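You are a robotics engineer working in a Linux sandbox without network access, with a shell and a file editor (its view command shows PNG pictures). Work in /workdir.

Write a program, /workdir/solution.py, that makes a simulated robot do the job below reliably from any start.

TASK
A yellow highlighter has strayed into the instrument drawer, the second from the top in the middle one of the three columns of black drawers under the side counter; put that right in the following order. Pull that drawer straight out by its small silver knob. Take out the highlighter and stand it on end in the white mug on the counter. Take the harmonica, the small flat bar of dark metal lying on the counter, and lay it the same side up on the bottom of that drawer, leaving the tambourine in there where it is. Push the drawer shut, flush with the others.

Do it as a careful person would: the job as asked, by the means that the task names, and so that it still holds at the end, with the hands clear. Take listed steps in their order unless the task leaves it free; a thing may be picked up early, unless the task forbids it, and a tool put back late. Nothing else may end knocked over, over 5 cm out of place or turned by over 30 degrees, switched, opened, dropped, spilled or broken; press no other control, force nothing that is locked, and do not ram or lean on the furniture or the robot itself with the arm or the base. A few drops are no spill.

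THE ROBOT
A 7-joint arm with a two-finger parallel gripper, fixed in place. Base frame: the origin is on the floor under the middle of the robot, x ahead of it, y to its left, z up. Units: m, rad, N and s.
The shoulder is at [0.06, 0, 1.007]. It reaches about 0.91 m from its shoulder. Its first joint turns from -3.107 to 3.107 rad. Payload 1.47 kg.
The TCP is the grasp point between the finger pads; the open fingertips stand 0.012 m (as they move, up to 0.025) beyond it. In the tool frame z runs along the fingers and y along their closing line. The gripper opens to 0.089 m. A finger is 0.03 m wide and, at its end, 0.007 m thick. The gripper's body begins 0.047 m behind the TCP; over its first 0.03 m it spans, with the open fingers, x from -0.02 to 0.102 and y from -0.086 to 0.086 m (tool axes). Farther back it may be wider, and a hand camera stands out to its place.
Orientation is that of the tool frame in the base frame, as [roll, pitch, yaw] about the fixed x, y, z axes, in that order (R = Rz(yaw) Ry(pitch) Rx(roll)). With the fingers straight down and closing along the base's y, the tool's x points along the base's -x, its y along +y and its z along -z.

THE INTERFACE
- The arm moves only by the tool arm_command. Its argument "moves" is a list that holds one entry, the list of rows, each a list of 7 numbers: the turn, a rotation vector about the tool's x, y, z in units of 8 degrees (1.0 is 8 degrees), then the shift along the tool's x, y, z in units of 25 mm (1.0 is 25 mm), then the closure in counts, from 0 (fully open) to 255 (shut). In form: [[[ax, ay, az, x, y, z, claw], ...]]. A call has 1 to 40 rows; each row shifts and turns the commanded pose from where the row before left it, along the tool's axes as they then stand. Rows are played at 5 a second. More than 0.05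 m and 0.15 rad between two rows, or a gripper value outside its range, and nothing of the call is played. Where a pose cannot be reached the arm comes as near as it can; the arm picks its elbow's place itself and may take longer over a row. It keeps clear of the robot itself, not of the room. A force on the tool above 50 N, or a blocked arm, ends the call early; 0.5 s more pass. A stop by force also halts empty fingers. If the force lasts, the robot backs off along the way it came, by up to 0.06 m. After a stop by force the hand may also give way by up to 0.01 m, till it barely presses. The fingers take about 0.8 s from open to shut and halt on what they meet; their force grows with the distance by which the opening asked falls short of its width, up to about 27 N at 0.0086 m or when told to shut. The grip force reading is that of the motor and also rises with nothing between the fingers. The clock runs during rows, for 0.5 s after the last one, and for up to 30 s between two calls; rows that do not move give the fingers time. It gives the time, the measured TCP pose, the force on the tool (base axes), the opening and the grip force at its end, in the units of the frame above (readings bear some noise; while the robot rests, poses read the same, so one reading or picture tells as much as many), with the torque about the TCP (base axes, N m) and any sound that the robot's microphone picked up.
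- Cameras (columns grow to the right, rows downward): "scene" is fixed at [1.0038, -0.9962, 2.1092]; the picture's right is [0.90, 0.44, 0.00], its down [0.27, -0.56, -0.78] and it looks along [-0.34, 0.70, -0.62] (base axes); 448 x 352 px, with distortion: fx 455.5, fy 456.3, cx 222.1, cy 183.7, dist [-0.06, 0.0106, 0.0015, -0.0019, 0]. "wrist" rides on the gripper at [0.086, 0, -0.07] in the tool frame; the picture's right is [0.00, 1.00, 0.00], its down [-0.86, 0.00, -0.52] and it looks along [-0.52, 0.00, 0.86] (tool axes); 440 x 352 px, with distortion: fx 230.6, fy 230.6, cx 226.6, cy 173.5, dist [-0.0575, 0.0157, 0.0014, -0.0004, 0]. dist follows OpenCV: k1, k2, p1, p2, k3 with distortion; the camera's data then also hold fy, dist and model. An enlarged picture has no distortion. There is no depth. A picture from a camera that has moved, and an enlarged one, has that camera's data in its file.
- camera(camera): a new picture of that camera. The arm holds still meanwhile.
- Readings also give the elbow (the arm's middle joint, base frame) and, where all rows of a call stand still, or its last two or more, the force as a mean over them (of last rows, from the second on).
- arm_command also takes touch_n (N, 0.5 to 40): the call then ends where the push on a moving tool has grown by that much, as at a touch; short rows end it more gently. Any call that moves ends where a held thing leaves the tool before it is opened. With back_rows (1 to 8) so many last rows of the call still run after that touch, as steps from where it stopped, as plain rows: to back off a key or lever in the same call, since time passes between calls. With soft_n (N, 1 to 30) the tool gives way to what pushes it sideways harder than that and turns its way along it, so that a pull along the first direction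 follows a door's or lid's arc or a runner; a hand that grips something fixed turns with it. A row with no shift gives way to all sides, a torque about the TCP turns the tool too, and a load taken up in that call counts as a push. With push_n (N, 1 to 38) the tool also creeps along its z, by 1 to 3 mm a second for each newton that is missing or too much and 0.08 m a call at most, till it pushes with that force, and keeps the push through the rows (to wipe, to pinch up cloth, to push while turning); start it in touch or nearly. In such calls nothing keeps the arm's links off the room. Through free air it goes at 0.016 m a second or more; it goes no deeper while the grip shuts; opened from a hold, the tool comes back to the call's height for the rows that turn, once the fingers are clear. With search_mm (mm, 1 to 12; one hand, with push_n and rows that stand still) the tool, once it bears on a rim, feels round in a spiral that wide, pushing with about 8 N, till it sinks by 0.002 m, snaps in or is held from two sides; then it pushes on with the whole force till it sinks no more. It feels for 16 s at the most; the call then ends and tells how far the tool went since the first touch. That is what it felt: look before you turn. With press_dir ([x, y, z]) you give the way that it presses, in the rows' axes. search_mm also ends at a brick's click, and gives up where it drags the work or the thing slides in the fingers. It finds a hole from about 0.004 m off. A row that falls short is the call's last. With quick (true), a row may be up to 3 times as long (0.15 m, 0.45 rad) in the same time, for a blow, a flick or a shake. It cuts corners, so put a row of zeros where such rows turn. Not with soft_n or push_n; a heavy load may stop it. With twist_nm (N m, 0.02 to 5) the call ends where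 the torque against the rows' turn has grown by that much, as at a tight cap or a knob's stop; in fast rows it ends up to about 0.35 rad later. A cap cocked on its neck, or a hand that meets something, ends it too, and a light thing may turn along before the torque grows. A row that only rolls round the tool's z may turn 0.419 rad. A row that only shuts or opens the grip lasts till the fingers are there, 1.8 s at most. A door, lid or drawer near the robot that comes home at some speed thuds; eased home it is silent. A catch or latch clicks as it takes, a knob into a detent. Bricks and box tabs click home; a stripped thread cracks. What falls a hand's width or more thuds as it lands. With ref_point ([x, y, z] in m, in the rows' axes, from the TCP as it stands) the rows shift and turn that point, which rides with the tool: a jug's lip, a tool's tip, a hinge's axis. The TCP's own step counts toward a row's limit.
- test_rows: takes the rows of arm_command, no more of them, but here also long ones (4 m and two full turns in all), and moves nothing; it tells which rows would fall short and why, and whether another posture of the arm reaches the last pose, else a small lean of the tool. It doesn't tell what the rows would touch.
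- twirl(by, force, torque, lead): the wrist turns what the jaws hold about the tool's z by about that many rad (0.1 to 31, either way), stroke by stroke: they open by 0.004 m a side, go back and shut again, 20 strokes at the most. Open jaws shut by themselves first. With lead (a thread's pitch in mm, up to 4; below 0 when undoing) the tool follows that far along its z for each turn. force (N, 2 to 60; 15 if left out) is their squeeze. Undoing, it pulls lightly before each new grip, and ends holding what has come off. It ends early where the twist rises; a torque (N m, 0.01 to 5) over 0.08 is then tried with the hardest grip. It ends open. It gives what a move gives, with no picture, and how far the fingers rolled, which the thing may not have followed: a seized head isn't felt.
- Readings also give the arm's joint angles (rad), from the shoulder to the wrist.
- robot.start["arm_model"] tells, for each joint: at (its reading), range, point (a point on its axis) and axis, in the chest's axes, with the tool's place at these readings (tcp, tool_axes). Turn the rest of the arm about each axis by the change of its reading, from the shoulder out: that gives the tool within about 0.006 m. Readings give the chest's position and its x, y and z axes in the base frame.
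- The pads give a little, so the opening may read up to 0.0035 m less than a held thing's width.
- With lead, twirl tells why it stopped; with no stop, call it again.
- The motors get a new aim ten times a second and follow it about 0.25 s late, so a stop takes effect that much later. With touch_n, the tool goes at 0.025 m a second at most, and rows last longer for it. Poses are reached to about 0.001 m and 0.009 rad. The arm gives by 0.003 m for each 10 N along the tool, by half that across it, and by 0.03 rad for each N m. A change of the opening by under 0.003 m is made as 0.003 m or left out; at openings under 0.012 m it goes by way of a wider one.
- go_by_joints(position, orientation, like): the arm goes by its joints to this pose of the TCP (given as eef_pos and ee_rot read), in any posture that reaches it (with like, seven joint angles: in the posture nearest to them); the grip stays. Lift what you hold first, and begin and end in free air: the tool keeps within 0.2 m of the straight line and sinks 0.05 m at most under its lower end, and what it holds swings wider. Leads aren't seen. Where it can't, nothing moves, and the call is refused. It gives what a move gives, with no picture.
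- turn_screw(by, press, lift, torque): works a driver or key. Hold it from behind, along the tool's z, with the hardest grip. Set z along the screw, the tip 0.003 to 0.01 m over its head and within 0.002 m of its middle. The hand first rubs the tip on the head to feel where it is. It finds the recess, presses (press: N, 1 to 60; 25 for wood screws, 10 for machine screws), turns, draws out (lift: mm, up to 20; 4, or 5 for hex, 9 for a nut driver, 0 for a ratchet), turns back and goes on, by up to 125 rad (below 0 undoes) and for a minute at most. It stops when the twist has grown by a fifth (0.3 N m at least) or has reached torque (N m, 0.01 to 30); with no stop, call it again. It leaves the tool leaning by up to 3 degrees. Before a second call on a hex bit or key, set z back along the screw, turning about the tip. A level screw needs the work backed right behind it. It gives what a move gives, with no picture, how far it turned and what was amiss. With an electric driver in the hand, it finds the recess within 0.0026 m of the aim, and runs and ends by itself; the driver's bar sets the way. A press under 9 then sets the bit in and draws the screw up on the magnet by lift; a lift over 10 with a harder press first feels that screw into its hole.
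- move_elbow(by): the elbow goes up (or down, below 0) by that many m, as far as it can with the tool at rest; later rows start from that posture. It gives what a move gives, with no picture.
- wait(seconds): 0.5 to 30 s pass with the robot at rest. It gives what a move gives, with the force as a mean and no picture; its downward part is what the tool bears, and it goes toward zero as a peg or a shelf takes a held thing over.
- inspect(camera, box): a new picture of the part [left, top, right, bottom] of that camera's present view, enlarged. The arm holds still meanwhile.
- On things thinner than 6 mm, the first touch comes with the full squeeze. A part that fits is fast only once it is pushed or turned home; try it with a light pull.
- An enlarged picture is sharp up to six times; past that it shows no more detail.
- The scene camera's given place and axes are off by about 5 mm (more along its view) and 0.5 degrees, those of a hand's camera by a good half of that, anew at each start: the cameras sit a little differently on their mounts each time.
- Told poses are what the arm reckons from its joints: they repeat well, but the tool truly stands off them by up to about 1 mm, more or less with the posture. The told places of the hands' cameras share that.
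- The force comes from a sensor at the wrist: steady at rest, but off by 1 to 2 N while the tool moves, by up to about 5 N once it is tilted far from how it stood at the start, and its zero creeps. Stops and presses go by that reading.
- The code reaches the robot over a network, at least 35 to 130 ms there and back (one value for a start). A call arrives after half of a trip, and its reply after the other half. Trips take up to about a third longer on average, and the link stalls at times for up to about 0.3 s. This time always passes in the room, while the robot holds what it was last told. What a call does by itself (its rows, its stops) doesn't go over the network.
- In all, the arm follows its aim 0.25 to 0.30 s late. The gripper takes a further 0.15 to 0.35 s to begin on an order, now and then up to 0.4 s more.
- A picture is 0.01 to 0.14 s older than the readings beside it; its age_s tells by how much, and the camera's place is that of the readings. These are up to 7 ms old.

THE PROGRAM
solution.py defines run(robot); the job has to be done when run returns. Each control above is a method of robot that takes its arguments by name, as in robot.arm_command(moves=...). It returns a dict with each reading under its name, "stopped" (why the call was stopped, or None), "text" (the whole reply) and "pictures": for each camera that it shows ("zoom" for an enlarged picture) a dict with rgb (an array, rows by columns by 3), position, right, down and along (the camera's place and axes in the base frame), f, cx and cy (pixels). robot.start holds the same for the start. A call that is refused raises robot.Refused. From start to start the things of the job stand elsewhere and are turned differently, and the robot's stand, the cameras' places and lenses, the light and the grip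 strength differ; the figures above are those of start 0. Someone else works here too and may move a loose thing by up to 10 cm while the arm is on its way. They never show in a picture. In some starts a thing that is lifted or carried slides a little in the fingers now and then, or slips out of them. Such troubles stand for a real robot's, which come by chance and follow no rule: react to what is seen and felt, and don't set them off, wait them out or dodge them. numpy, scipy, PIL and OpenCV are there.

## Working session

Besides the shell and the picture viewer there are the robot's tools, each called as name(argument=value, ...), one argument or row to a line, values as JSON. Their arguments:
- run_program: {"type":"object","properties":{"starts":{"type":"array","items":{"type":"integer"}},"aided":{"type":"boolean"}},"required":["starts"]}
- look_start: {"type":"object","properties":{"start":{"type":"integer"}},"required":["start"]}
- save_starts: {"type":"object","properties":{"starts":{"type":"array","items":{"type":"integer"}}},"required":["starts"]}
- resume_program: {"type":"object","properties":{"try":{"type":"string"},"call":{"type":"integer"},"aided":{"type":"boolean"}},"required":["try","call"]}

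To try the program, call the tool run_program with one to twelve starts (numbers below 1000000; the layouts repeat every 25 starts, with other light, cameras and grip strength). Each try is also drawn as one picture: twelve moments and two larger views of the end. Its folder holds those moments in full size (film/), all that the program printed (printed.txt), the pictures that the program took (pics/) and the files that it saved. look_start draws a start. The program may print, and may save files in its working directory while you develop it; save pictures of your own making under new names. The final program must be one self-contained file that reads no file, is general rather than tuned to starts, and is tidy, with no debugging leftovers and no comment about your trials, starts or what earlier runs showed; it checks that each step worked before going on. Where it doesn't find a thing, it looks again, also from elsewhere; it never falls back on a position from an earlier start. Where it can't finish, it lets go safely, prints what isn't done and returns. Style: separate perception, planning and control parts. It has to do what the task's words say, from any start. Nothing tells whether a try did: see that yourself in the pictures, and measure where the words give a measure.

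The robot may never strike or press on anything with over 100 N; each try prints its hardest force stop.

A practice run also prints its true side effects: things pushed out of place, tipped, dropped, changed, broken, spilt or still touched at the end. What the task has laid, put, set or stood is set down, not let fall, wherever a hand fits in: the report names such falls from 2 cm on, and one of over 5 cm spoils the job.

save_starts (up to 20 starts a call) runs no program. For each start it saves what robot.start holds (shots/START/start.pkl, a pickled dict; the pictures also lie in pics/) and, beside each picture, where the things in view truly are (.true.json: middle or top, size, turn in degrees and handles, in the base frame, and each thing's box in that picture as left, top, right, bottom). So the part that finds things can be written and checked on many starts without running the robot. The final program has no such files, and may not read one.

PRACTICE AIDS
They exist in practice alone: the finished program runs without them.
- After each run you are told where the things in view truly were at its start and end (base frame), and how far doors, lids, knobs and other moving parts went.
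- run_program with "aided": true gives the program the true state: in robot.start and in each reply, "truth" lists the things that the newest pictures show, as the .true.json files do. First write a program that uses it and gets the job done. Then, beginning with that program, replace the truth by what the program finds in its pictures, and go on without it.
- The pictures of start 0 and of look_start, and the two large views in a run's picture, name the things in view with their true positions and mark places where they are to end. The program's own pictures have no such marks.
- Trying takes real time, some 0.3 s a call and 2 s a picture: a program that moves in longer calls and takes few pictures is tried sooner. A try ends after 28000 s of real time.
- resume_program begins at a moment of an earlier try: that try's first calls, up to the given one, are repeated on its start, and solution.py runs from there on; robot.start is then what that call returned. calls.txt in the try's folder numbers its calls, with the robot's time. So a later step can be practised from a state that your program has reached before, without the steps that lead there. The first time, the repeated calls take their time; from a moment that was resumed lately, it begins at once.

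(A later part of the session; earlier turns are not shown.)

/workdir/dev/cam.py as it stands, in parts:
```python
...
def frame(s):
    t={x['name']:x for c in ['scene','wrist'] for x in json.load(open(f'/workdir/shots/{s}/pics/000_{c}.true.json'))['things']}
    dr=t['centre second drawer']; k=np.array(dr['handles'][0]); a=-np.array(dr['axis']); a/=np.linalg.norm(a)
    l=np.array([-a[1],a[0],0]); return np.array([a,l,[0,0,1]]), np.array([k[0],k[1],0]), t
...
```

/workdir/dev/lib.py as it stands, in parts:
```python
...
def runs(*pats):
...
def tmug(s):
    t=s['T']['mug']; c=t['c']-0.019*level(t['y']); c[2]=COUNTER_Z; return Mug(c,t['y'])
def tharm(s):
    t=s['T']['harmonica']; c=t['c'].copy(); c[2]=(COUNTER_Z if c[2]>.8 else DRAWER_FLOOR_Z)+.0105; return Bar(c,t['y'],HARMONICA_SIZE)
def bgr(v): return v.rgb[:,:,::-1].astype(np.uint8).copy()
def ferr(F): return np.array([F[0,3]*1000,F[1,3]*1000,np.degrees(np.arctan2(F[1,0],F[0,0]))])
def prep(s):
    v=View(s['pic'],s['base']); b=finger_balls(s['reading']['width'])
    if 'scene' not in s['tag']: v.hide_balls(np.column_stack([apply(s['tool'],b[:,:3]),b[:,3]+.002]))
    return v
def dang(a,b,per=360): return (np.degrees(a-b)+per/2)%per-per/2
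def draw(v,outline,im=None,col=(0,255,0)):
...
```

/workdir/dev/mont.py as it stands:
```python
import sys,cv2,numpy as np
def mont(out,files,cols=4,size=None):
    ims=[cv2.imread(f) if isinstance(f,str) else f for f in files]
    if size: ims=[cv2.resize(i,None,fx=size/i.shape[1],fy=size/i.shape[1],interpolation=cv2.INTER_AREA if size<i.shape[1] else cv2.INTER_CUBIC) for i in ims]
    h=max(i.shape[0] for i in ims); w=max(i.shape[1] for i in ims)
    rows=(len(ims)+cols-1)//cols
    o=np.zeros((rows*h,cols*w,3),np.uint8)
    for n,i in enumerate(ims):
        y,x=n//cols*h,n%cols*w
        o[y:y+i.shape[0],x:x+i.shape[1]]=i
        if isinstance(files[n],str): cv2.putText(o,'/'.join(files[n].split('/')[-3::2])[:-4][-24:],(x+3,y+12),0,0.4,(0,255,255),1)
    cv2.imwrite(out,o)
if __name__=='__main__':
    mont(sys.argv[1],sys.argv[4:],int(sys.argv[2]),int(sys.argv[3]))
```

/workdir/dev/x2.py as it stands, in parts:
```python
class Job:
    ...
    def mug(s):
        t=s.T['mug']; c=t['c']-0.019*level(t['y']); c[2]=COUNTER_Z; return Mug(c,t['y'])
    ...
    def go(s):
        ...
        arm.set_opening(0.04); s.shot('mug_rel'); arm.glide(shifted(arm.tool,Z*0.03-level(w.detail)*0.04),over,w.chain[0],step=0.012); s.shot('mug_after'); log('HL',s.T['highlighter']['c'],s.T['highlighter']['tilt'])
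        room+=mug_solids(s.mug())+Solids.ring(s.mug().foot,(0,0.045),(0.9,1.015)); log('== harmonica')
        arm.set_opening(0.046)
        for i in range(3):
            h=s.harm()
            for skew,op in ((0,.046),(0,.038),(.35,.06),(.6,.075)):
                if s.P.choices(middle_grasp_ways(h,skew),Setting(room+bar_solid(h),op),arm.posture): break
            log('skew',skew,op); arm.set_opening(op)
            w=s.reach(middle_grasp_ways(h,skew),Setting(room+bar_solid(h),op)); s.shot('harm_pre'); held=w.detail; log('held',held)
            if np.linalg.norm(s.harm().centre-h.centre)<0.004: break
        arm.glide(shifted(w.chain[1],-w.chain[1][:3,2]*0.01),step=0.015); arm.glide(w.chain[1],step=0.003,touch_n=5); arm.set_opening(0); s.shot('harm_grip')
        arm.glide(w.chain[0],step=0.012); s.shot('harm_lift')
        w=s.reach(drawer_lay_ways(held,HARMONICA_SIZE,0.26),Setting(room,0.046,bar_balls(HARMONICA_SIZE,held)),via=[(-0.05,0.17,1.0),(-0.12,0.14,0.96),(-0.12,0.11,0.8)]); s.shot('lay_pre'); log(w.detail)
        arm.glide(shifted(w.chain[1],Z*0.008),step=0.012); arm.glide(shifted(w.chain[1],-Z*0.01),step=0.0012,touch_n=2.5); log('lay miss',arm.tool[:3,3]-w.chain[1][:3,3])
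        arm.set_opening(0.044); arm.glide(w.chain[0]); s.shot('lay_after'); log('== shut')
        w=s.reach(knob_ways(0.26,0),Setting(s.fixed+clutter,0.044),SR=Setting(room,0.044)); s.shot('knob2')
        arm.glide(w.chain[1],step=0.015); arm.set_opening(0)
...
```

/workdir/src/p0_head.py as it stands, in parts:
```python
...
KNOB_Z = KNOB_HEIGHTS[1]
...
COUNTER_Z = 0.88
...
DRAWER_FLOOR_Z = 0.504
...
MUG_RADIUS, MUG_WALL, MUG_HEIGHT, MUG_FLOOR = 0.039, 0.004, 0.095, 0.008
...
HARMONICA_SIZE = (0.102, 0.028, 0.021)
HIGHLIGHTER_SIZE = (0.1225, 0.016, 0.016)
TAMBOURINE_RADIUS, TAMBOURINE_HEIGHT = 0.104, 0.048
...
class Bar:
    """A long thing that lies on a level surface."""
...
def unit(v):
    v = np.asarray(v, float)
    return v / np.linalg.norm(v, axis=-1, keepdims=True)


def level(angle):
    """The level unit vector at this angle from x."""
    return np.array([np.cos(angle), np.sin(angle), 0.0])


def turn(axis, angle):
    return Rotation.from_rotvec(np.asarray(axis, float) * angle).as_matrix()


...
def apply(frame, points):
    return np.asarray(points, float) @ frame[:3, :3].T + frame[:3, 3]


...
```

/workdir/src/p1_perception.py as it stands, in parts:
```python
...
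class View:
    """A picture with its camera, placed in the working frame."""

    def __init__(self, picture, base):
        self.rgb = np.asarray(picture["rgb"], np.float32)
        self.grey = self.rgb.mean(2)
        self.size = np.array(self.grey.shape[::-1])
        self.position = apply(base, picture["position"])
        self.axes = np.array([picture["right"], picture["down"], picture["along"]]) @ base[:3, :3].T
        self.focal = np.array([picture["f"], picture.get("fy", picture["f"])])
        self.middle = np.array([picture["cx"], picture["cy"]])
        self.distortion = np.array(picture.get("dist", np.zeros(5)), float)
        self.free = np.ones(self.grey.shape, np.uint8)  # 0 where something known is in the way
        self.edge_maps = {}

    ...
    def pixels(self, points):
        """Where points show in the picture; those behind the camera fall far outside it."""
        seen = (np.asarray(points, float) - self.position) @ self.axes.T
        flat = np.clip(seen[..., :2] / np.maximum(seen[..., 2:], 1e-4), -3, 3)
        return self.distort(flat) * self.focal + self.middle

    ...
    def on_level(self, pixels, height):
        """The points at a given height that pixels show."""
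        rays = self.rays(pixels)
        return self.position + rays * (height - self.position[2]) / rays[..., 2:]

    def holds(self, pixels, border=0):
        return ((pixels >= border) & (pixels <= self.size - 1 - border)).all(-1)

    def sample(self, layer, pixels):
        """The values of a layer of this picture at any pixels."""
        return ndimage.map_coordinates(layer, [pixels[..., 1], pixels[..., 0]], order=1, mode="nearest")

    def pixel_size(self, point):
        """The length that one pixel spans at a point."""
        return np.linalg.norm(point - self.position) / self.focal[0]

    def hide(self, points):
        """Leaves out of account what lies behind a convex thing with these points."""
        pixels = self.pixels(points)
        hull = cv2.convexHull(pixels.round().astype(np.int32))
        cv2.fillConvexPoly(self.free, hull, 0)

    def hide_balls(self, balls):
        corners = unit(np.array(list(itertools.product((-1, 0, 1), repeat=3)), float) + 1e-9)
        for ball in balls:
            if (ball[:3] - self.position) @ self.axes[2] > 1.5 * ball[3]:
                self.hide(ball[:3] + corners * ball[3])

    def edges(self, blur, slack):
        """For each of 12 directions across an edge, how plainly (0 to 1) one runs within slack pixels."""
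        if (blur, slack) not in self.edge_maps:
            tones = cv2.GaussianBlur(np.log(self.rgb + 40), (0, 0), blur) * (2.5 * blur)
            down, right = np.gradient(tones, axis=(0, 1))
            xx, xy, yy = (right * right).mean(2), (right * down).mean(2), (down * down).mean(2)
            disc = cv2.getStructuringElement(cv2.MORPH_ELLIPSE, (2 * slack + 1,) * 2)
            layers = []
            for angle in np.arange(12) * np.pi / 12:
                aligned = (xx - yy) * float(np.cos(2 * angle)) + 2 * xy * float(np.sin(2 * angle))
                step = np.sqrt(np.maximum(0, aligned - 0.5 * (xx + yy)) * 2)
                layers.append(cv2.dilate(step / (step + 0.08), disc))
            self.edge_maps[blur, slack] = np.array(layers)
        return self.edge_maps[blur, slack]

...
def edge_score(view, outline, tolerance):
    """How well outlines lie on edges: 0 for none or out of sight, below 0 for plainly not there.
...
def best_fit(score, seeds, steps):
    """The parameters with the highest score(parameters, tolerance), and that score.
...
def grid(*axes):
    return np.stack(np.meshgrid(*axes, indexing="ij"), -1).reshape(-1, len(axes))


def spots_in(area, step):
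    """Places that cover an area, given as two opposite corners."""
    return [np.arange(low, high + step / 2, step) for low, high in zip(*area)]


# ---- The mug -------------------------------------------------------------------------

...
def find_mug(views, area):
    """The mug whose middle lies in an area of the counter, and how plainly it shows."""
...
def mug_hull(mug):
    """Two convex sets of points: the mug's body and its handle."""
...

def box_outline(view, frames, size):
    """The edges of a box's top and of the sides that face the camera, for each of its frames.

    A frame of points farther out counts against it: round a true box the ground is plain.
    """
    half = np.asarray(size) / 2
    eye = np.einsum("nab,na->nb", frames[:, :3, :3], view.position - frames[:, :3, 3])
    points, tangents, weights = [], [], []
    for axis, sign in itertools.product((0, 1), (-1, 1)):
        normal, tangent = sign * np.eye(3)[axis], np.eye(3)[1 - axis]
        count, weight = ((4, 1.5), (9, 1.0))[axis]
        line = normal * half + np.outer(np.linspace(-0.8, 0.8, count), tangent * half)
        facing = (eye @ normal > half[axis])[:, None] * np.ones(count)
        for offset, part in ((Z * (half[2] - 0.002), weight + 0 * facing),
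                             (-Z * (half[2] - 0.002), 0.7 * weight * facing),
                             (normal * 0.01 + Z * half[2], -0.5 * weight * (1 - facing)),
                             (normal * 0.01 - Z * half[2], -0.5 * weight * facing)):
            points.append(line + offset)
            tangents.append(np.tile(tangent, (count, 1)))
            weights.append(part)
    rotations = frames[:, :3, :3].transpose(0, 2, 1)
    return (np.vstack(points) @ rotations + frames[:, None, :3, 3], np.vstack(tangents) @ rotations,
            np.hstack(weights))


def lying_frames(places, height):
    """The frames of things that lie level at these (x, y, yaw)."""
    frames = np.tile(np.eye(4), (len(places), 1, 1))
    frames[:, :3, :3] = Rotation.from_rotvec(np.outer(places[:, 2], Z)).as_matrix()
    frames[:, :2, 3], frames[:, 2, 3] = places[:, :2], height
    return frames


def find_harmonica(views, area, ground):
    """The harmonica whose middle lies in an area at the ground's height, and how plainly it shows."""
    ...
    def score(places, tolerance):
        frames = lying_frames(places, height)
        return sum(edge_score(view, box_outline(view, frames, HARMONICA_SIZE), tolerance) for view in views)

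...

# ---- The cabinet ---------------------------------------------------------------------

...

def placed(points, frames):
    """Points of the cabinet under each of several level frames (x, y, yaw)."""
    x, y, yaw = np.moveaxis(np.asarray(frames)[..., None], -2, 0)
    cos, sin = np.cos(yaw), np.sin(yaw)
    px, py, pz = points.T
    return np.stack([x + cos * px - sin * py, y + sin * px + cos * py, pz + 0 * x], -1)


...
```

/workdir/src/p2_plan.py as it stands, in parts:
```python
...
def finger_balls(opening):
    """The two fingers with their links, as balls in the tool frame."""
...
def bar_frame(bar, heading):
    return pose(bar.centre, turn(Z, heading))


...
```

View /workdir/pics/m.png

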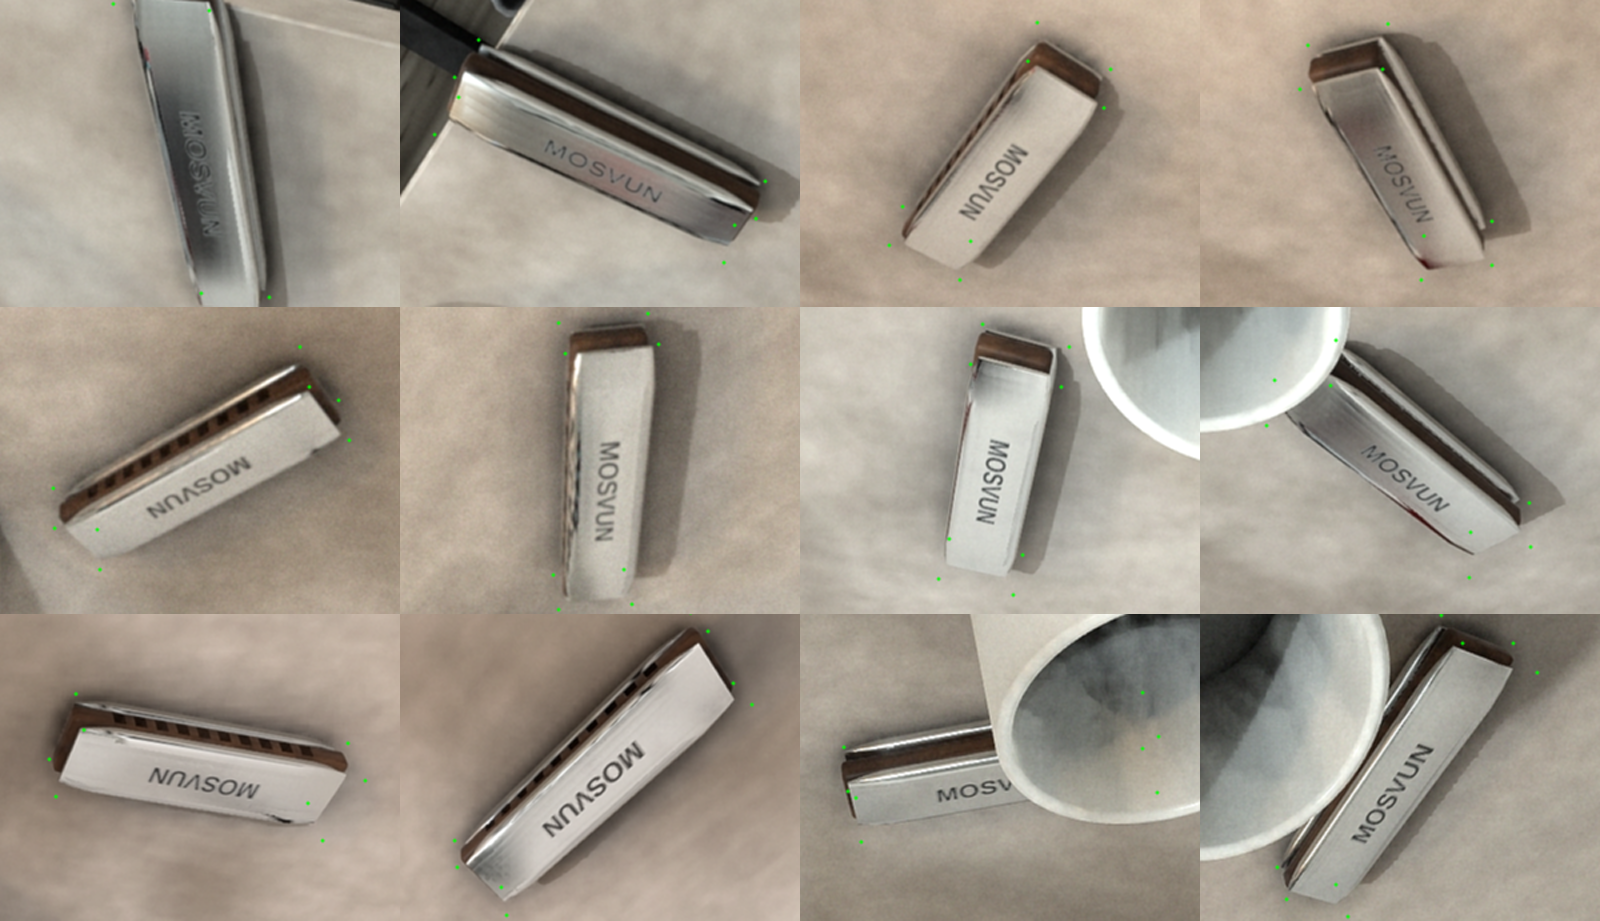

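```bash
cd /workdir; python3 - <<'E'
s=open('src/p1_perception.py').read()
a=s.index("def box_outline("); b=s.index("def lying_frames(")
s=s[:a]+'''# Its edges: (axis that they lie across, how far out, how high, weight if that side faces the camera,
# weight if not). Those farther out count against it: round a true harmonica the ground is plain.
HARMONICA_EDGES = (
    (0, 0.049, 0.006, 1.5, 1.5), (0, 0.051, -0.005, 1.0, 0), (0, 0.063, 0.0, -0.8, -0.8),
    (1, 0.0135, 0.005, 1.0, 0), (1, 0.0135, -0.005, 0.7, 0), (1, 0.0115, 0.009, 0, 1.0),
    (1, 0.022, -0.01, -0.6, 0), (1, 0.022, 0.009, 0, -0.6),
)


def harmonica_outline(view, frames):
    """The edges of the covers and of the comb between them, for each of the harmonica's frames."""
    eye = np.einsum("nab,na->nb", frames[:, :3, :3], view.position - frames[:, :3, 3])
    points, tangents, weights = [], [], []
    for (axis, out, height, near, far), sign in itertools.product(HARMONICA_EDGES, (-1, 1)):
        normal, tangent = sign * np.eye(3)[axis], np.eye(3)[1 - axis]
        spread = np.linspace(-0.009, 0.009, 4) if axis == 0 else np.linspace(-0.04, 0.04, 9)
        facing = np.clip((eye @ normal - HARMONICA_SIZE[axis] / 2) / eye[:, 2].clip(0.01) / 0.2, 0, 1)
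        points.append(normal * out + Z * height + np.outer(spread, tangent))
        tangents.append(np.tile(tangent, (len(spread), 1)))
        weights.append(np.outer(far + facing * (near - far), np.ones(len(spread))))
    rotations = frames[:, :3, :3].transpose(0, 2, 1)
    return (np.vstack(points) @ rotations + frames[:, None, :3, 3], np.vstack(tangents) @ rotations,
            np.hstack(weights))


'''+s[b:]
s=s.replace("box_outline(view, frames, HARMONICA_SIZE)","harmonica_outline(view, frames)")
open('src/p1_perception.py','w').write(s)
E
cat > dev/t15.py <<'E'
from lib import *
import lib
D=[]
for r,S in runs('009','011','012'):
    if 'survey1' not in S: continue
    for tag in ('s1harm','s2harm','harm_pre'):
        if tag not in S: continue
        s=S[tag]; v=prep(s); h=tharm(s)
        for hull in mug_hull(tmug(s)): v.hide(hull)
        g,p=find_harmonica([v],(h.centre[:2]-.008,h.centre[:2]+.008),COUNTER_Z)
        e=turn(Z,-h.yaw)@(g.centre-h.centre)*1000
        D.append((r,tag,v,g)); print(r[4:] if tag=='s1harm' else '|',e[:2],round(dang(g.yaw,h.yaw,180)),round(p,2),end=' ' if tag!='harm_pre' else '\n')
        v.edge_maps={k:m for k,m in v.edge_maps.items() if k[1]==0}
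# average edge support across profiles
E0=list(lib.HARMONICA_EDGES)
for i,(ax,out,hh,near,far) in enumerate(E0):
    if near+far<0: continue
    best=[]
    for do,dh in grid(np.arange(-4,4.1,1),np.arange(-4,4.1,2))/1000:
        lib.HARMONICA_EDGES=[(ax,out+do,hh+dh,near+1e-9,far+1e-9)]
        best.append((np.mean([edge_score(v,harmonica_outline(v,bar_frame(g,g.yaw)[None]),0)[0] for _,_,v,g in D]),do*1000,dh*1000))
    print(E0[i],[tuple(np.round(b,2).tolist()) for b in sorted(best)[::-1][:3]])
E
cd dev; python3 t15.py
```

```text
start1 [-2.6  3.4] 1 0.44 | [0.4 2.9] 0 0.43 | [-0.9  0.6] 0 0.43
start0 [-0.5 -1.4] 1 0.5 | [-2.5 -2. ] 0 0.44 | [1. 1.] 1 0.41
start2 [1.3 1.9] 0 0.44 | [ 0.9 -0.7] 0 0.44 | [-0.7  1.3] 1 0.29
start3 [0.9 2. ] 1 0.46 | [0.9 2.1] 0 0.36 | [-0.5  2.2] -1 0.31
start34 [-1.9 -0.7] 0 0.39 | [-2.7  1.7] 0 0.31 start35 [ 2.  -0.5] 0 0.48 | [1. 1.] 1 0.52 | [-0.5  0. ] 0 0.42
start36 [-3.6  2.8] -2 0.23 | [-0.9  1.6] 0 0.34 | [0.4 2. ] -1 0.46
start5 [-3.1  4.7] -1 0.52 | [1.1 4.3] 3 0.42 | [1.5 4.8] -2 0.41
start6 [-2.   8.6] 1 0.45 | [-1.4  8.4] 1 0.39 | [-1.9  3.5] 1 0.29
start8 [ 1.9 -0.7] -3 0.42 | [0.4 1.5] -1 0.43 | [-1.2  1.9] -2 0.32
start34 [-2.6  0.7] -1 0.27 | [-2.8  2.2] 0 0.3 | [3.9 1. ] 1 0.41
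start37 [4.4 3.9] 3 0.42 | [5.5 0.6] 1 0.53 | [ 1.3 -1.2] 0 0.38
start38 [1.8 1.8] 1 0.44 | [3.5 1.8] 0 0.31 | [-1.3 -0.8] 0 0.5
start39 [-2.5  1.8] 0 0.44 | [0.4 4.2] -1 0.34 | [-0.6 -3.5] 0 0.43
(0, 0.049, 0.006, 1.5, 1.5) [(0.27, 0.0, 0.0), (0.2, 1.0, 0.0), (0.13, 1.0, 2.0)]
(0, 0.051, -0.005, 1.0, 0) [(0.21, 0.0, 0.0), (0.19, 1.0, 2.0), (0.18, -1.0, 0.0)]
(1, 0.0135, 0.005, 1.0, 0) [(0.37, -1.0, -2.0), (0.37, -1.0, 0.0), (0.36, 0.0, 0.0)]
(1, 0.0135, -0.005, 0.7, 0) [(0.36, 0.0, 0.0), (0.35, -1.0, 0.0), (0.34, 0.0, 2.0)]
(1, 0.0115, 0.009, 0, 1.0) [(0.36, 0.0, 0.0), (0.34, 1.0, -2.0), (0.28, 0.0, -2.0)]
```

```bash
cd /workdir/dev; cat > t16.py <<'E'
from lib import *
def yel(rgb):
    r,g,b=np.moveaxis(rgb,-1,0); return (np.minimum(r,g)-b-1.5*np.abs(r-g)*0)/(np.maximum(r,g)+15)
ims=[]
for r,S in runs('011_start0','011_start36','012_start37','012_start39','011_start6'):
    for tag in ('hl_pre','hl_grip'):
        s=S[tag]; v=prep(s); c=np.array([-0.07525,0.091,0.512])
        xs=np.arange(-.07,.0701,.00025); ys=np.arange(-.014,.0141,.00025)
        A=c+np.outer(xs,X); n=v.position-A; n[:,0]=0; n=unit(n); sd=np.cross(n,X)
        P=A[None]+ys[:,None,None]*sd[None]+np.sqrt(np.maximum(0,.008**2-ys**2))[:,None,None]*n[None]
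        px=v.pixels(P); im=np.stack([v.sample(v.rgb[...,k],px) for k in range(3)],-1)
        y=yel(im); ims.append(im[:,:,::-1].astype(np.uint8).copy())
        prof=y[40:73].mean(0)>.3; ch=xs[1:][prof[1:]!=prof[:-1]]*1000
        g=im.mean(2); w=[]
        for x0 in (-.04,-.02,.007,.025,.045):
            col=g[:,np.abs(xs-x0)<.003].mean(1); d=np.gradient(col); w.append(((ys[d[:56].argmax()])*1000,(ys[56+d[56:].argmin()])*1000))
        print(r[4:],tag,ch,'w',np.ptp(w,axis=1),'rgb',im[56,380].round(),im[56,180].round(), 'other max',np.percentile(yel(v.rgb),90).round(2))
mont('/workdir/pics/m.png',ims,2,561)
E
python3 t16.py
```

```text
start0 hl_pre [-64.2 -50.5   8.3  61.3] w [16.  16.  16.8 16.8 17.8] rgb [148. 128.  43.] [224. 224. 218.] other max 0.12
start0 hl_grip [-63.8 -51.2   8. ] w [16.5 16.5 16.5 16.  16.3] rgb [223. 196.  77.] [139. 129. 118.] other max 0.23
start36 hl_pre [-60.2 -47.   11.   63. ] w [15.8 16.3 16.5 16.5 16.8] rgb [134. 118.  35.] [200. 202. 199.] other max 0.12
start36 hl_grip [-59.2 -47.5  10.5] w [16.5 16.  16.  15.8 16. ] rgb [188. 170.  68.] [93. 89. 83.] other max 0.23
start37 hl_pre [-59.2 -46.   10.8  62.3] w [15.5 15.8 15.8 16.  16. ] rgb [100.  96.  23.] [167. 175. 171.] other max 0.12
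start37 hl_grip [-57.5 -45.2  10.3] w [ 9.8 15.5 15.3 15.3 15.8] rgb [193. 177.  60.] [53. 54. 51.] other max 0.24
start39 hl_pre [-62.5 -49.2   8.5  60.8] w [15.3 15.5 16.5 16.  16.5] rgb [135. 118.  33.] [206. 200. 181.] other max 0.13
start39 hl_grip [-60.8 -49.2   8.8] w [13.8 16.  16.  15.8 16. ] rgb [209. 191.  73.] [107.  98.  84.] other max 0.25
start6 hl_pre [-65.5 -51.2   9.5  64.5] w [16.  16.8 16.8 16.8 16.8] rgb [101.  90.  23.] [162. 159. 152.] other max 0.13
start6 hl_grip [-69.2 -55.    8.3] w [17.5 17.5 17.5 17.3 17.8] rgb [178. 153.  46.] [94. 87. 78.] other max 0.24
```

View /workdir/pics/m.png

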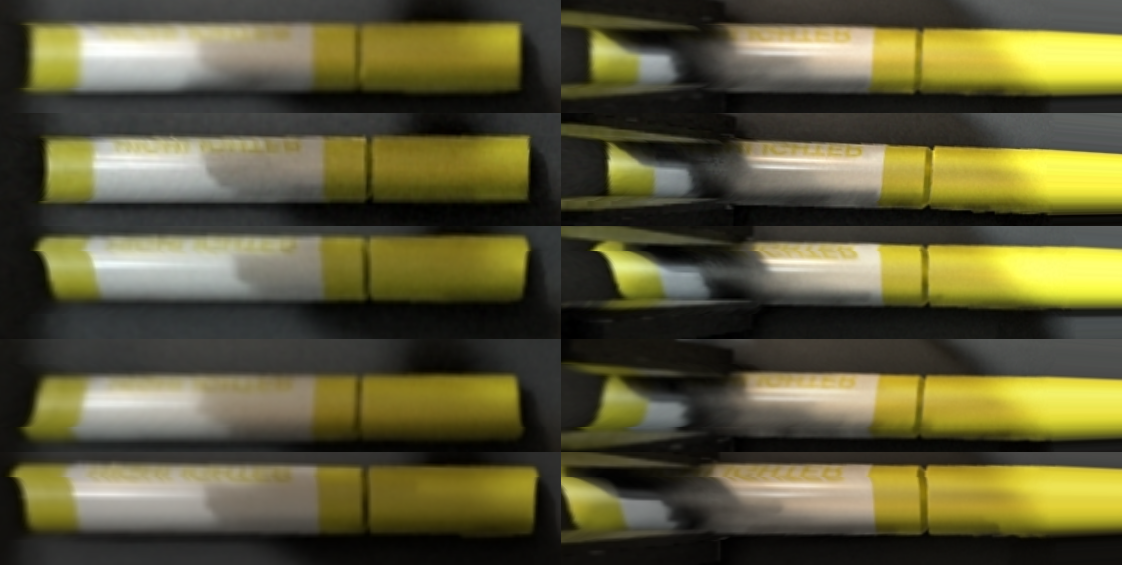

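```bash
cd /workdir/dev; cat > t17.py <<'E'
from lib import *
ims=[]
for r,S in runs('011_start0','011_start6'):
    s=S['survey1']; v=View(s['pic'],np.linalg.inv(s['tool'])@s['base']); print(v.position*1000, s['reading']['width'])
    k=4; im=cv2.resize(cv2.convertScaleAbs(np.sqrt(bgr(v)/255.)*255),None,fx=k,fy=k,interpolation=cv2.INTER_CUBIC)
    for sd in (-1,1):
        for p in grid((-.015,.015),(sd*.0445,sd*.0515),(.012,-.025)):
            cv2.circle(im,tuple(((v.pixels(p)+.5)*k-.5).round().astype(int)),2,(0,255,0),-1)
    ims+=[im[200*k:340*k,40*k:170*k],im[200*k:340*k,285*k:415*k]]
mont('/workdir/pics/m.png',ims,4,390)
E
python3 t17.py
```

```text
[ 86.6   0.4 -69.4] 0.0888
[ 86.3   0.3 -69.1] 0.0887
```

View /workdir/pics/m.png

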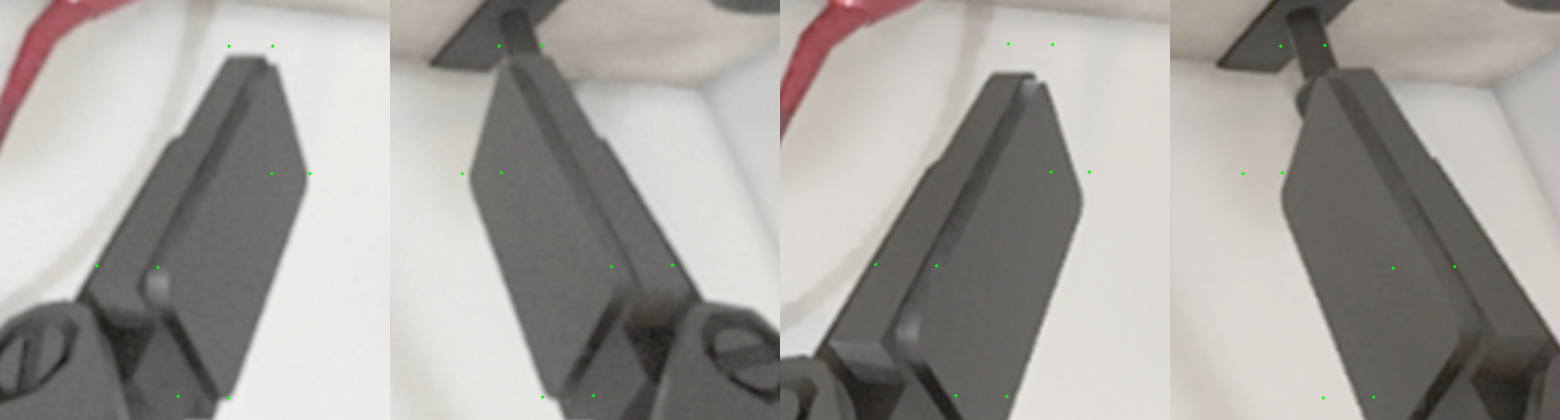

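```bash
cd /workdir; python3 - <<'E'
s=open('src/p1_perception.py').read()
s=s.replace('''# ---- The mug ---''','''# ---- The hand camera -----------------------------------------------------------------

# Edges of a wide-open finger that stand out against the room, as (from, to) in the tool frame.
FINGER_EDGES = (
    ((-0.015, 0.0444, -0.022), (-0.015, 0.0444, 0.008)),
    ((-0.012, 0.0444, 0.0112), (0.012, 0.0444, 0.0112)),
    ((0.015, 0.047, 0.0115), (0.015, 0.0505, 0.0115)),
    ((0.015, 0.0522, -0.002), (0.015, 0.0522, 0.009)),
    ((0.015, 0.0532, -0.022), (0.015, 0.0532, -0.008)),
)


def camera_offset(views):
    """How far the hand camera sits from its told place, by views (in the tool frame) of the open fingers."""
    lines = np.array([np.linspace(*edge, 8) * (1, side, 1) for edge in FINGER_EDGES for side in (-1, 1)])
    points, tangents = lines.reshape(-1, 3), np.repeat(unit(lines[:, 1] - lines[:, 0]), 8, axis=0)

    def score(offsets, tolerance):
        outline = points - offsets[:, None], tangents, np.ones(len(points))
        return sum(edge_score(view, outline, tolerance) for view in views) - 200 * (offsets ** 2).sum(1)

    offset, plainness = best_fit(score, grid(*[np.arange(-0.009, 0.0091, 0.0015)] * 3), [0.0015] * 3)
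    camera_offset.plain = plainness / len(views)  #DEV
    return offset if plainness > 0.15 * len(views) else np.zeros(3)


# ---- The mug ---''')
s=s.replace('''# ---- The cabinet ---''','''def pivoted(held, changes):
    """A held thing's frames after it has slid (along the tool's x and z) and pivoted between the pads."""
    changes = np.atleast_2d(changes)
    moves = np.tile(np.eye(4), (len(changes), 1, 1))
    moves[:, :3, :3] = Rotation.from_rotvec(np.outer(changes[:, 2], Y)).as_matrix()
    pinch = 0.018 * Z
    moves[:, :3, 3] = pinch - moves[:, :3, :3] @ pinch + np.outer(changes[:, 0], X) + np.outer(changes[:, 1], Z)
    return moves @ held


def find_hold(view, held, shape_score):
    """A held thing's frame in the tool frame, from a view in that frame; little change is the likeliest."""
    def score(changes, tolerance):
        unlikeliness = np.linalg.norm(changes / (0.03, 0.03, 0.6), axis=1)
        return shape_score(view, pivoted(held, changes), tolerance) - 0.06 * np.minimum(unlikeliness, 1.5)

    seeds = grid(np.arange(-0.028, 0.029, 0.004), np.arange(-0.008, 0.017, 0.004), np.arange(-1.6, 1.61, 0.1))
    change, plainness = best_fit(score, seeds, (0.004, 0.004, 0.1))
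    find_hold.change = change  #DEV
    return pivoted(held, change)[0], plainness


# ---- The highlighter and the tambourine ----------------------------------------------

LABEL_ENDS = (-0.049, 0.0095)  # of the white label, along the highlighter toward its cap


def highlighter_score(view, frames, tolerance):
    """How well the highlighter's yellow ends, its white label and its sides fit each of its frames."""
    half, radius = HIGHLIGHTER_SIZE[0] / 2, HIGHLIGHTER_SIZE[1] / 2
    along = np.arange(-half - 0.009, half + 0.01, 0.002)
    axis = frames[:, None, :3, 0]
    middles = frames[:, None, :3, 3] + along[:, None] * axis
    side = unit(np.cross(axis, view.position - middles))
    front = np.cross(side, axis)
    yellow = (np.abs(along) < half) & ((along < LABEL_ENDS[0]) | (along > LABEL_ENDS[1]))
    layer = view.yellowness(tolerance / view.pixel_size(frames[:, :3, 3].mean(0)))

    def agreement(points, expected):
        pixels = view.pixels(points)
        in_sight = view.holds(pixels) & (view.sample(view.free, pixels) > 0)
        return (in_sight * view.sample(layer, pixels) * np.where(expected, 1, -1)).sum(-1) / yellow.sum()

    colour = agreement(middles + radius * front, yellow)
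    colour += sum(agreement(middles + sign * (radius + 0.003 + tolerance) * side, False) for sign in (-1, 1)) / 2
    sides = np.concatenate([(middles + sign * radius * side)[:, 6:-6:3] for sign in (-1, 1)], 1)
    return 0.5 * colour + edge_score(view, (sides, axis, np.ones(sides.shape[1])), tolerance)


def find_highlighter(view, area, ground):
    """The highlighter that lies in an area, its yaw toward the cap, and how plainly it shows."""
    height = ground + HIGHLIGHTER_SIZE[2] / 2
    places = view.on_level(np.argwhere(view.yellowness(0) * view.free > 0.8)[:, ::-1], height)[:, :2]
    places = places[((places > np.subtract(area[0], 0.06)) & (places < np.add(area[1], 0.06))).all(1)]
    if len(places) < 12:
        return None, 0
    caps = np.unique(np.round(places / 0.006), axis=0) * 0.006
    seeds = [(*(cap - 0.035 * level(yaw)[:2]), yaw) for cap in caps for yaw in np.arange(40) * np.pi / 20]
    (x, y, yaw), plainness = best_fit(
        lambda lying, tolerance: highlighter_score(view, lying_frames(lying, height), tolerance),
        seeds, (0.006, 0.006, 0.1))
    return Bar(np.array([x, y, height]), yaw, HIGHLIGHTER_SIZE), plainness


def yellow_over_mug(view, mug):
    """The area (in square metres) of yellow that shows where the top of a highlighter in the mug is."""
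    ring = np.array([level(angle) for angle in np.arange(12) * np.pi / 6])
    corners = mug.foot + np.vstack([ring * 0.035 + Z * MUG_HEIGHT, ring * 0.055 + Z * 0.135])
    region = np.zeros(view.grey.shape, np.uint8)
    cv2.fillConvexPoly(region, cv2.convexHull(view.pixels(corners).round().astype(np.int32)), 1)
    return (region * (view.yellowness(0) > 0.5)).sum() * view.pixel_size(mug.foot + Z * 0.12) ** 2


def circle_outline(centres, radius, normal):
    first = unit(np.cross(normal, Y))
    spokes = np.array([turn(normal, angle) @ first for angle in np.arange(36) * np.pi / 18])
    return centres[:, None] + radius * spokes, np.cross(normal, spokes), np.ones(len(spokes))


def find_tambourine(view, area):
    """The middle of the tambourine's skin, and how plainly it shows."""
    height = DRAWER_FLOOR_Z + TAMBOURINE_HEIGHT

    def score(places, tolerance):
        centres = np.column_stack([places, np.full(len(places), height)])
        return edge_score(view, circle_outline(centres, TAMBOURINE_RADIUS - 0.002, Z), tolerance)

    return best_fit(score, grid(*spots_in(area, 0.008)), (0.008, 0.008))


# ---- The cabinet ---''')
s=s.replace('''    def edges(self, blur, slack):''','''    def yellowness(self, blur):
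        """How surely (0 to 1) each pixel shows the highlighter's yellow, blurred over so many pixels."""
        blur = max(round(2 * blur) / 2, 0.7)
        if blur not in self.layers:
            red, green, blue = np.moveaxis(cv2.GaussianBlur(self.rgb, (0, 0), 0.7), -1, 0)
            purity = (np.minimum(red, green) - blue) / (np.maximum(red, green) + 15)
            self.layers[blur] = cv2.GaussianBlur(np.clip((purity - 0.26) / 0.14, 0, 1), (0, 0), blur)
        return self.layers[blur]

    def edges(self, blur, slack):''').replace("self.edge_maps","self.layers")
s=s.replace("def __init__(self, picture, base):","def __init__(self, picture, base, offset=0):").replace('''apply(base, picture["position"])''','''apply(base, picture["position"]) + offset''')
s=s.replace('''def lying_frames(''','''def harmonica_score(view, frames, tolerance):
    return edge_score(view, harmonica_outline(view, frames), tolerance)


def lying_frames(''').replace("sum(edge_score(view, harmonica_outline(view, frames), tolerance) for view in views)","sum(harmonica_score(view, frames, tolerance) for view in views)")
s=s.replace('''def placed(points, frames):''','''def find_knob(view, expected):
    """The place of a knob that is seen from close by, taken to be as far out as expected, and how plain it is."""
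    def score(shifts, tolerance):
        centres = expected + np.column_stack([0 * shifts[:, 0], shifts])
        return edge_score(view, circle_outline(centres, 0.008, unit(view.position - expected)), tolerance)

    shift, plainness = best_fit(score, grid(*[np.arange(-0.02, 0.021, 0.002)] * 2), (0.002, 0.002))
    return expected + (0, *shift), plainness


def placed(points, frames):''')
open('src/p1_perception.py','w').write(s)
l=open('dev/lib.py').read()
l=l[:l.index('def prep(')]+'''def toolview(s,off=0):
    v=View(s['pic'],np.linalg.inv(s['tool'])@s['base'],off); return v
def prep(s,off=np.zeros(3),tool=False):
    T=np.eye(4) if tool else s['tool']
    v=toolview(s,off) if tool else View(s['pic'],s['base'],s['tool'][:3,:3]@off); b=finger_balls(s['reading']['width'])
    if 'scene' not in s['tag']: v.hide_balls(np.column_stack([apply(T,b[:,:3]),b[:,3]+.001]))
    return v
'''+l[l.index('def dang('):]
open('dev/lib.py','w').write(l)
E
cat > dev/t18.py <<'E'
from lib import *
import lib
ALL=[]
for r,S in runs('009','011','012'):
    if 'harm_pre' not in S: continue
    o=[camera_offset([toolview(S[t])])*1000 for t in ('front','survey1','survey2')]; pl=camera_offset.plain
    off=o[1]/1000; out=f"{r[4:]:8}{o[0]}{o[1]}{o[2]}{pl:.2f}"
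    for of in (off,):
        s=S['hl_pre']; b,p=find_highlighter(prep(s,of),((-.2,-.17),(.05,.17)),DRAWER_FLOOR_Z); e1=(b.centre-(-.07525,.091,.512))[:2]*1000
        s=S['harm_pre']; h=tharm(s); g,p2=find_harmonica([prep(s,of)],(h.centre[:2]-.008,h.centre[:2]+.008),COUNTER_Z); e2=(s['tool'][:3,:3].T@(g.centre-h.centre))*1000
        s=S['survey1']; m0=tmug(s); m,p3=find_mug([prep(s,of)],(m0.foot[:2]-.01,m0.foot[:2]+.01)); e3=(m.foot-m0.foot)[:2]*1000
        k,p4=find_knob(prep(S['knob'],of),np.array([0,0,KNOB_Z])); e4=(k-(0,0,KNOB_Z))[1:]*1000
        out+=f" hl{e1}{dang(b.yaw,0):.0f} {p:.2f} harm{e2[:2]} mug{e3} knob{e4}{p4:.2f}"; ALL.append([*e1,*e2[:2],*e3,*e4])
    print(out.replace('  ',' '))
print(np.mean(ALL,0),np.std(ALL,0))
E
cd dev; python3 t18.py
```

```text
start1 [-1.7 -0.6 3.4][-1.7 -0.4 4.8][-0.9 -0.4 3.3]0.56 hl[ 0.5 -1.4]0 1.01 harm[ 1.3 -0.3] mug[-0.8 1.8] knob[ 0.6 -0.6]0.56
start0 [0.4 0.1 0.7][ 1.3 -0.3 0.2][ 0.9 -0.2 0.4]0.56 hl[-0.3 0.5]0 0.99 harm[ 0.2 -0.5] mug[1.3 0.9] knob[-0.  0.3]0.57
start2 [-0.6 1.  1.7][0. 1.4 1.9][0.1 2.3 3.3]0.57 hl[-0.2 -0.5]-0 1.00 harm[1.2 2.7] mug[1.3 2.2] knob[ 1.6 -0.7]0.56
start3 [-1.1 -0.  1.4][-1.2 0.3 3.1][-0.9 0.5 2.2]0.56 hl[-0. -0.3]-0 1.01 harm[-0.6 2.4] mug[1.8 1.8] knob[ 0.4 -1.1]0.56
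start35 [ 0.2 -0. -4.5][ 0.1 -0.2 -4.8][ 0.1 0.2 -4. ]0.58 hl[ 0.9 -0.8]0 1.01 harm[-0.5 -0.5] mug[ 0.1 -1.3] knob[-0.5 -0.8]0.57
start36 [-0.8 0.3 -2.5][-0.1 0.7 -2.3][-0.4 0.7 -1.2]0.58 hl[-0. -0.6]0 1.03 harm[0. 0.] mug[0.1 0.1] knob[-0.9 0. ]0.56
start5 [-2.  3.5 -3.3][-1.8 3.6 -1.9][-1.7 3.7 -1.5]0.54 hl[-0.1 0.1]-0 0.98 harm[ 0.6 -0.8] mug[ 1.8 -1.3] knob[ 0.5 -1.6]0.57
start6 [-2.7 -2.1 7.8][-2.5 -2.6 8.3][-2.4 -2.3 8.7]0.54 hl[0.1 0.5]0 1.01 harm[1.4 1.4] mug[1. 2.7] knob[-0.5 -1.5]0.57
start8 [-2.7 1.  2.5][-1.6 1.  4.7][-1.9 0.7 3.8]0.58 hl[ 2.4 -0. ]-0 1.02 harm[1.9 1.4] mug[-0.8 -0.8] knob[ 0.5 -2.9]0.55
start34 [-1.3 2.5 -2.9][-0.4 2.2 -2.3][-0.8 2.4 -3.2]0.56 hl[ 1.7 -1.3]0 1.03 harm[ 1.4 -0.3] mug[-3.4 -1.3] knob[-0.4 -2.6]0.53
start37 [-0.1 -2.4 -4.2][ 0.5 -2.7 -3.2][ 0.6 -2.4 -4. ]0.56 hl[ 1. -0.8]-0 1.02 harm[ 0.2 -1.6] mug[-1.7 0.1] knob[-0.3 -2.1]0.57
start38 [ 0.1 1.3 -3.6][ 0.1 1.3 -2.9][ 0.4 1.9 -2.2]0.57 hl[ 0.2 -0. ]-0 1.01 harm[-0.1 -1.1] mug[2.3 1.4] knob[-0. -2.1]0.55
start39 [ 0.9 2.7 -1. ][ 0.9 2.9 -0.9][ 1.4 3.2 -1.9]0.56 hl[ 0.2 -0. ]-0 1.00 harm[ 2.2 -0.5] mug[0.5 1.8] knob[-0.1 -0.7]0.56
[ 0.5 -0.4  0.7  0.2  0.3  0.6  0.1 -1.3] [0.8 0.6 0.9 1.3 1.6 1.4 0.6 0.9]
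```

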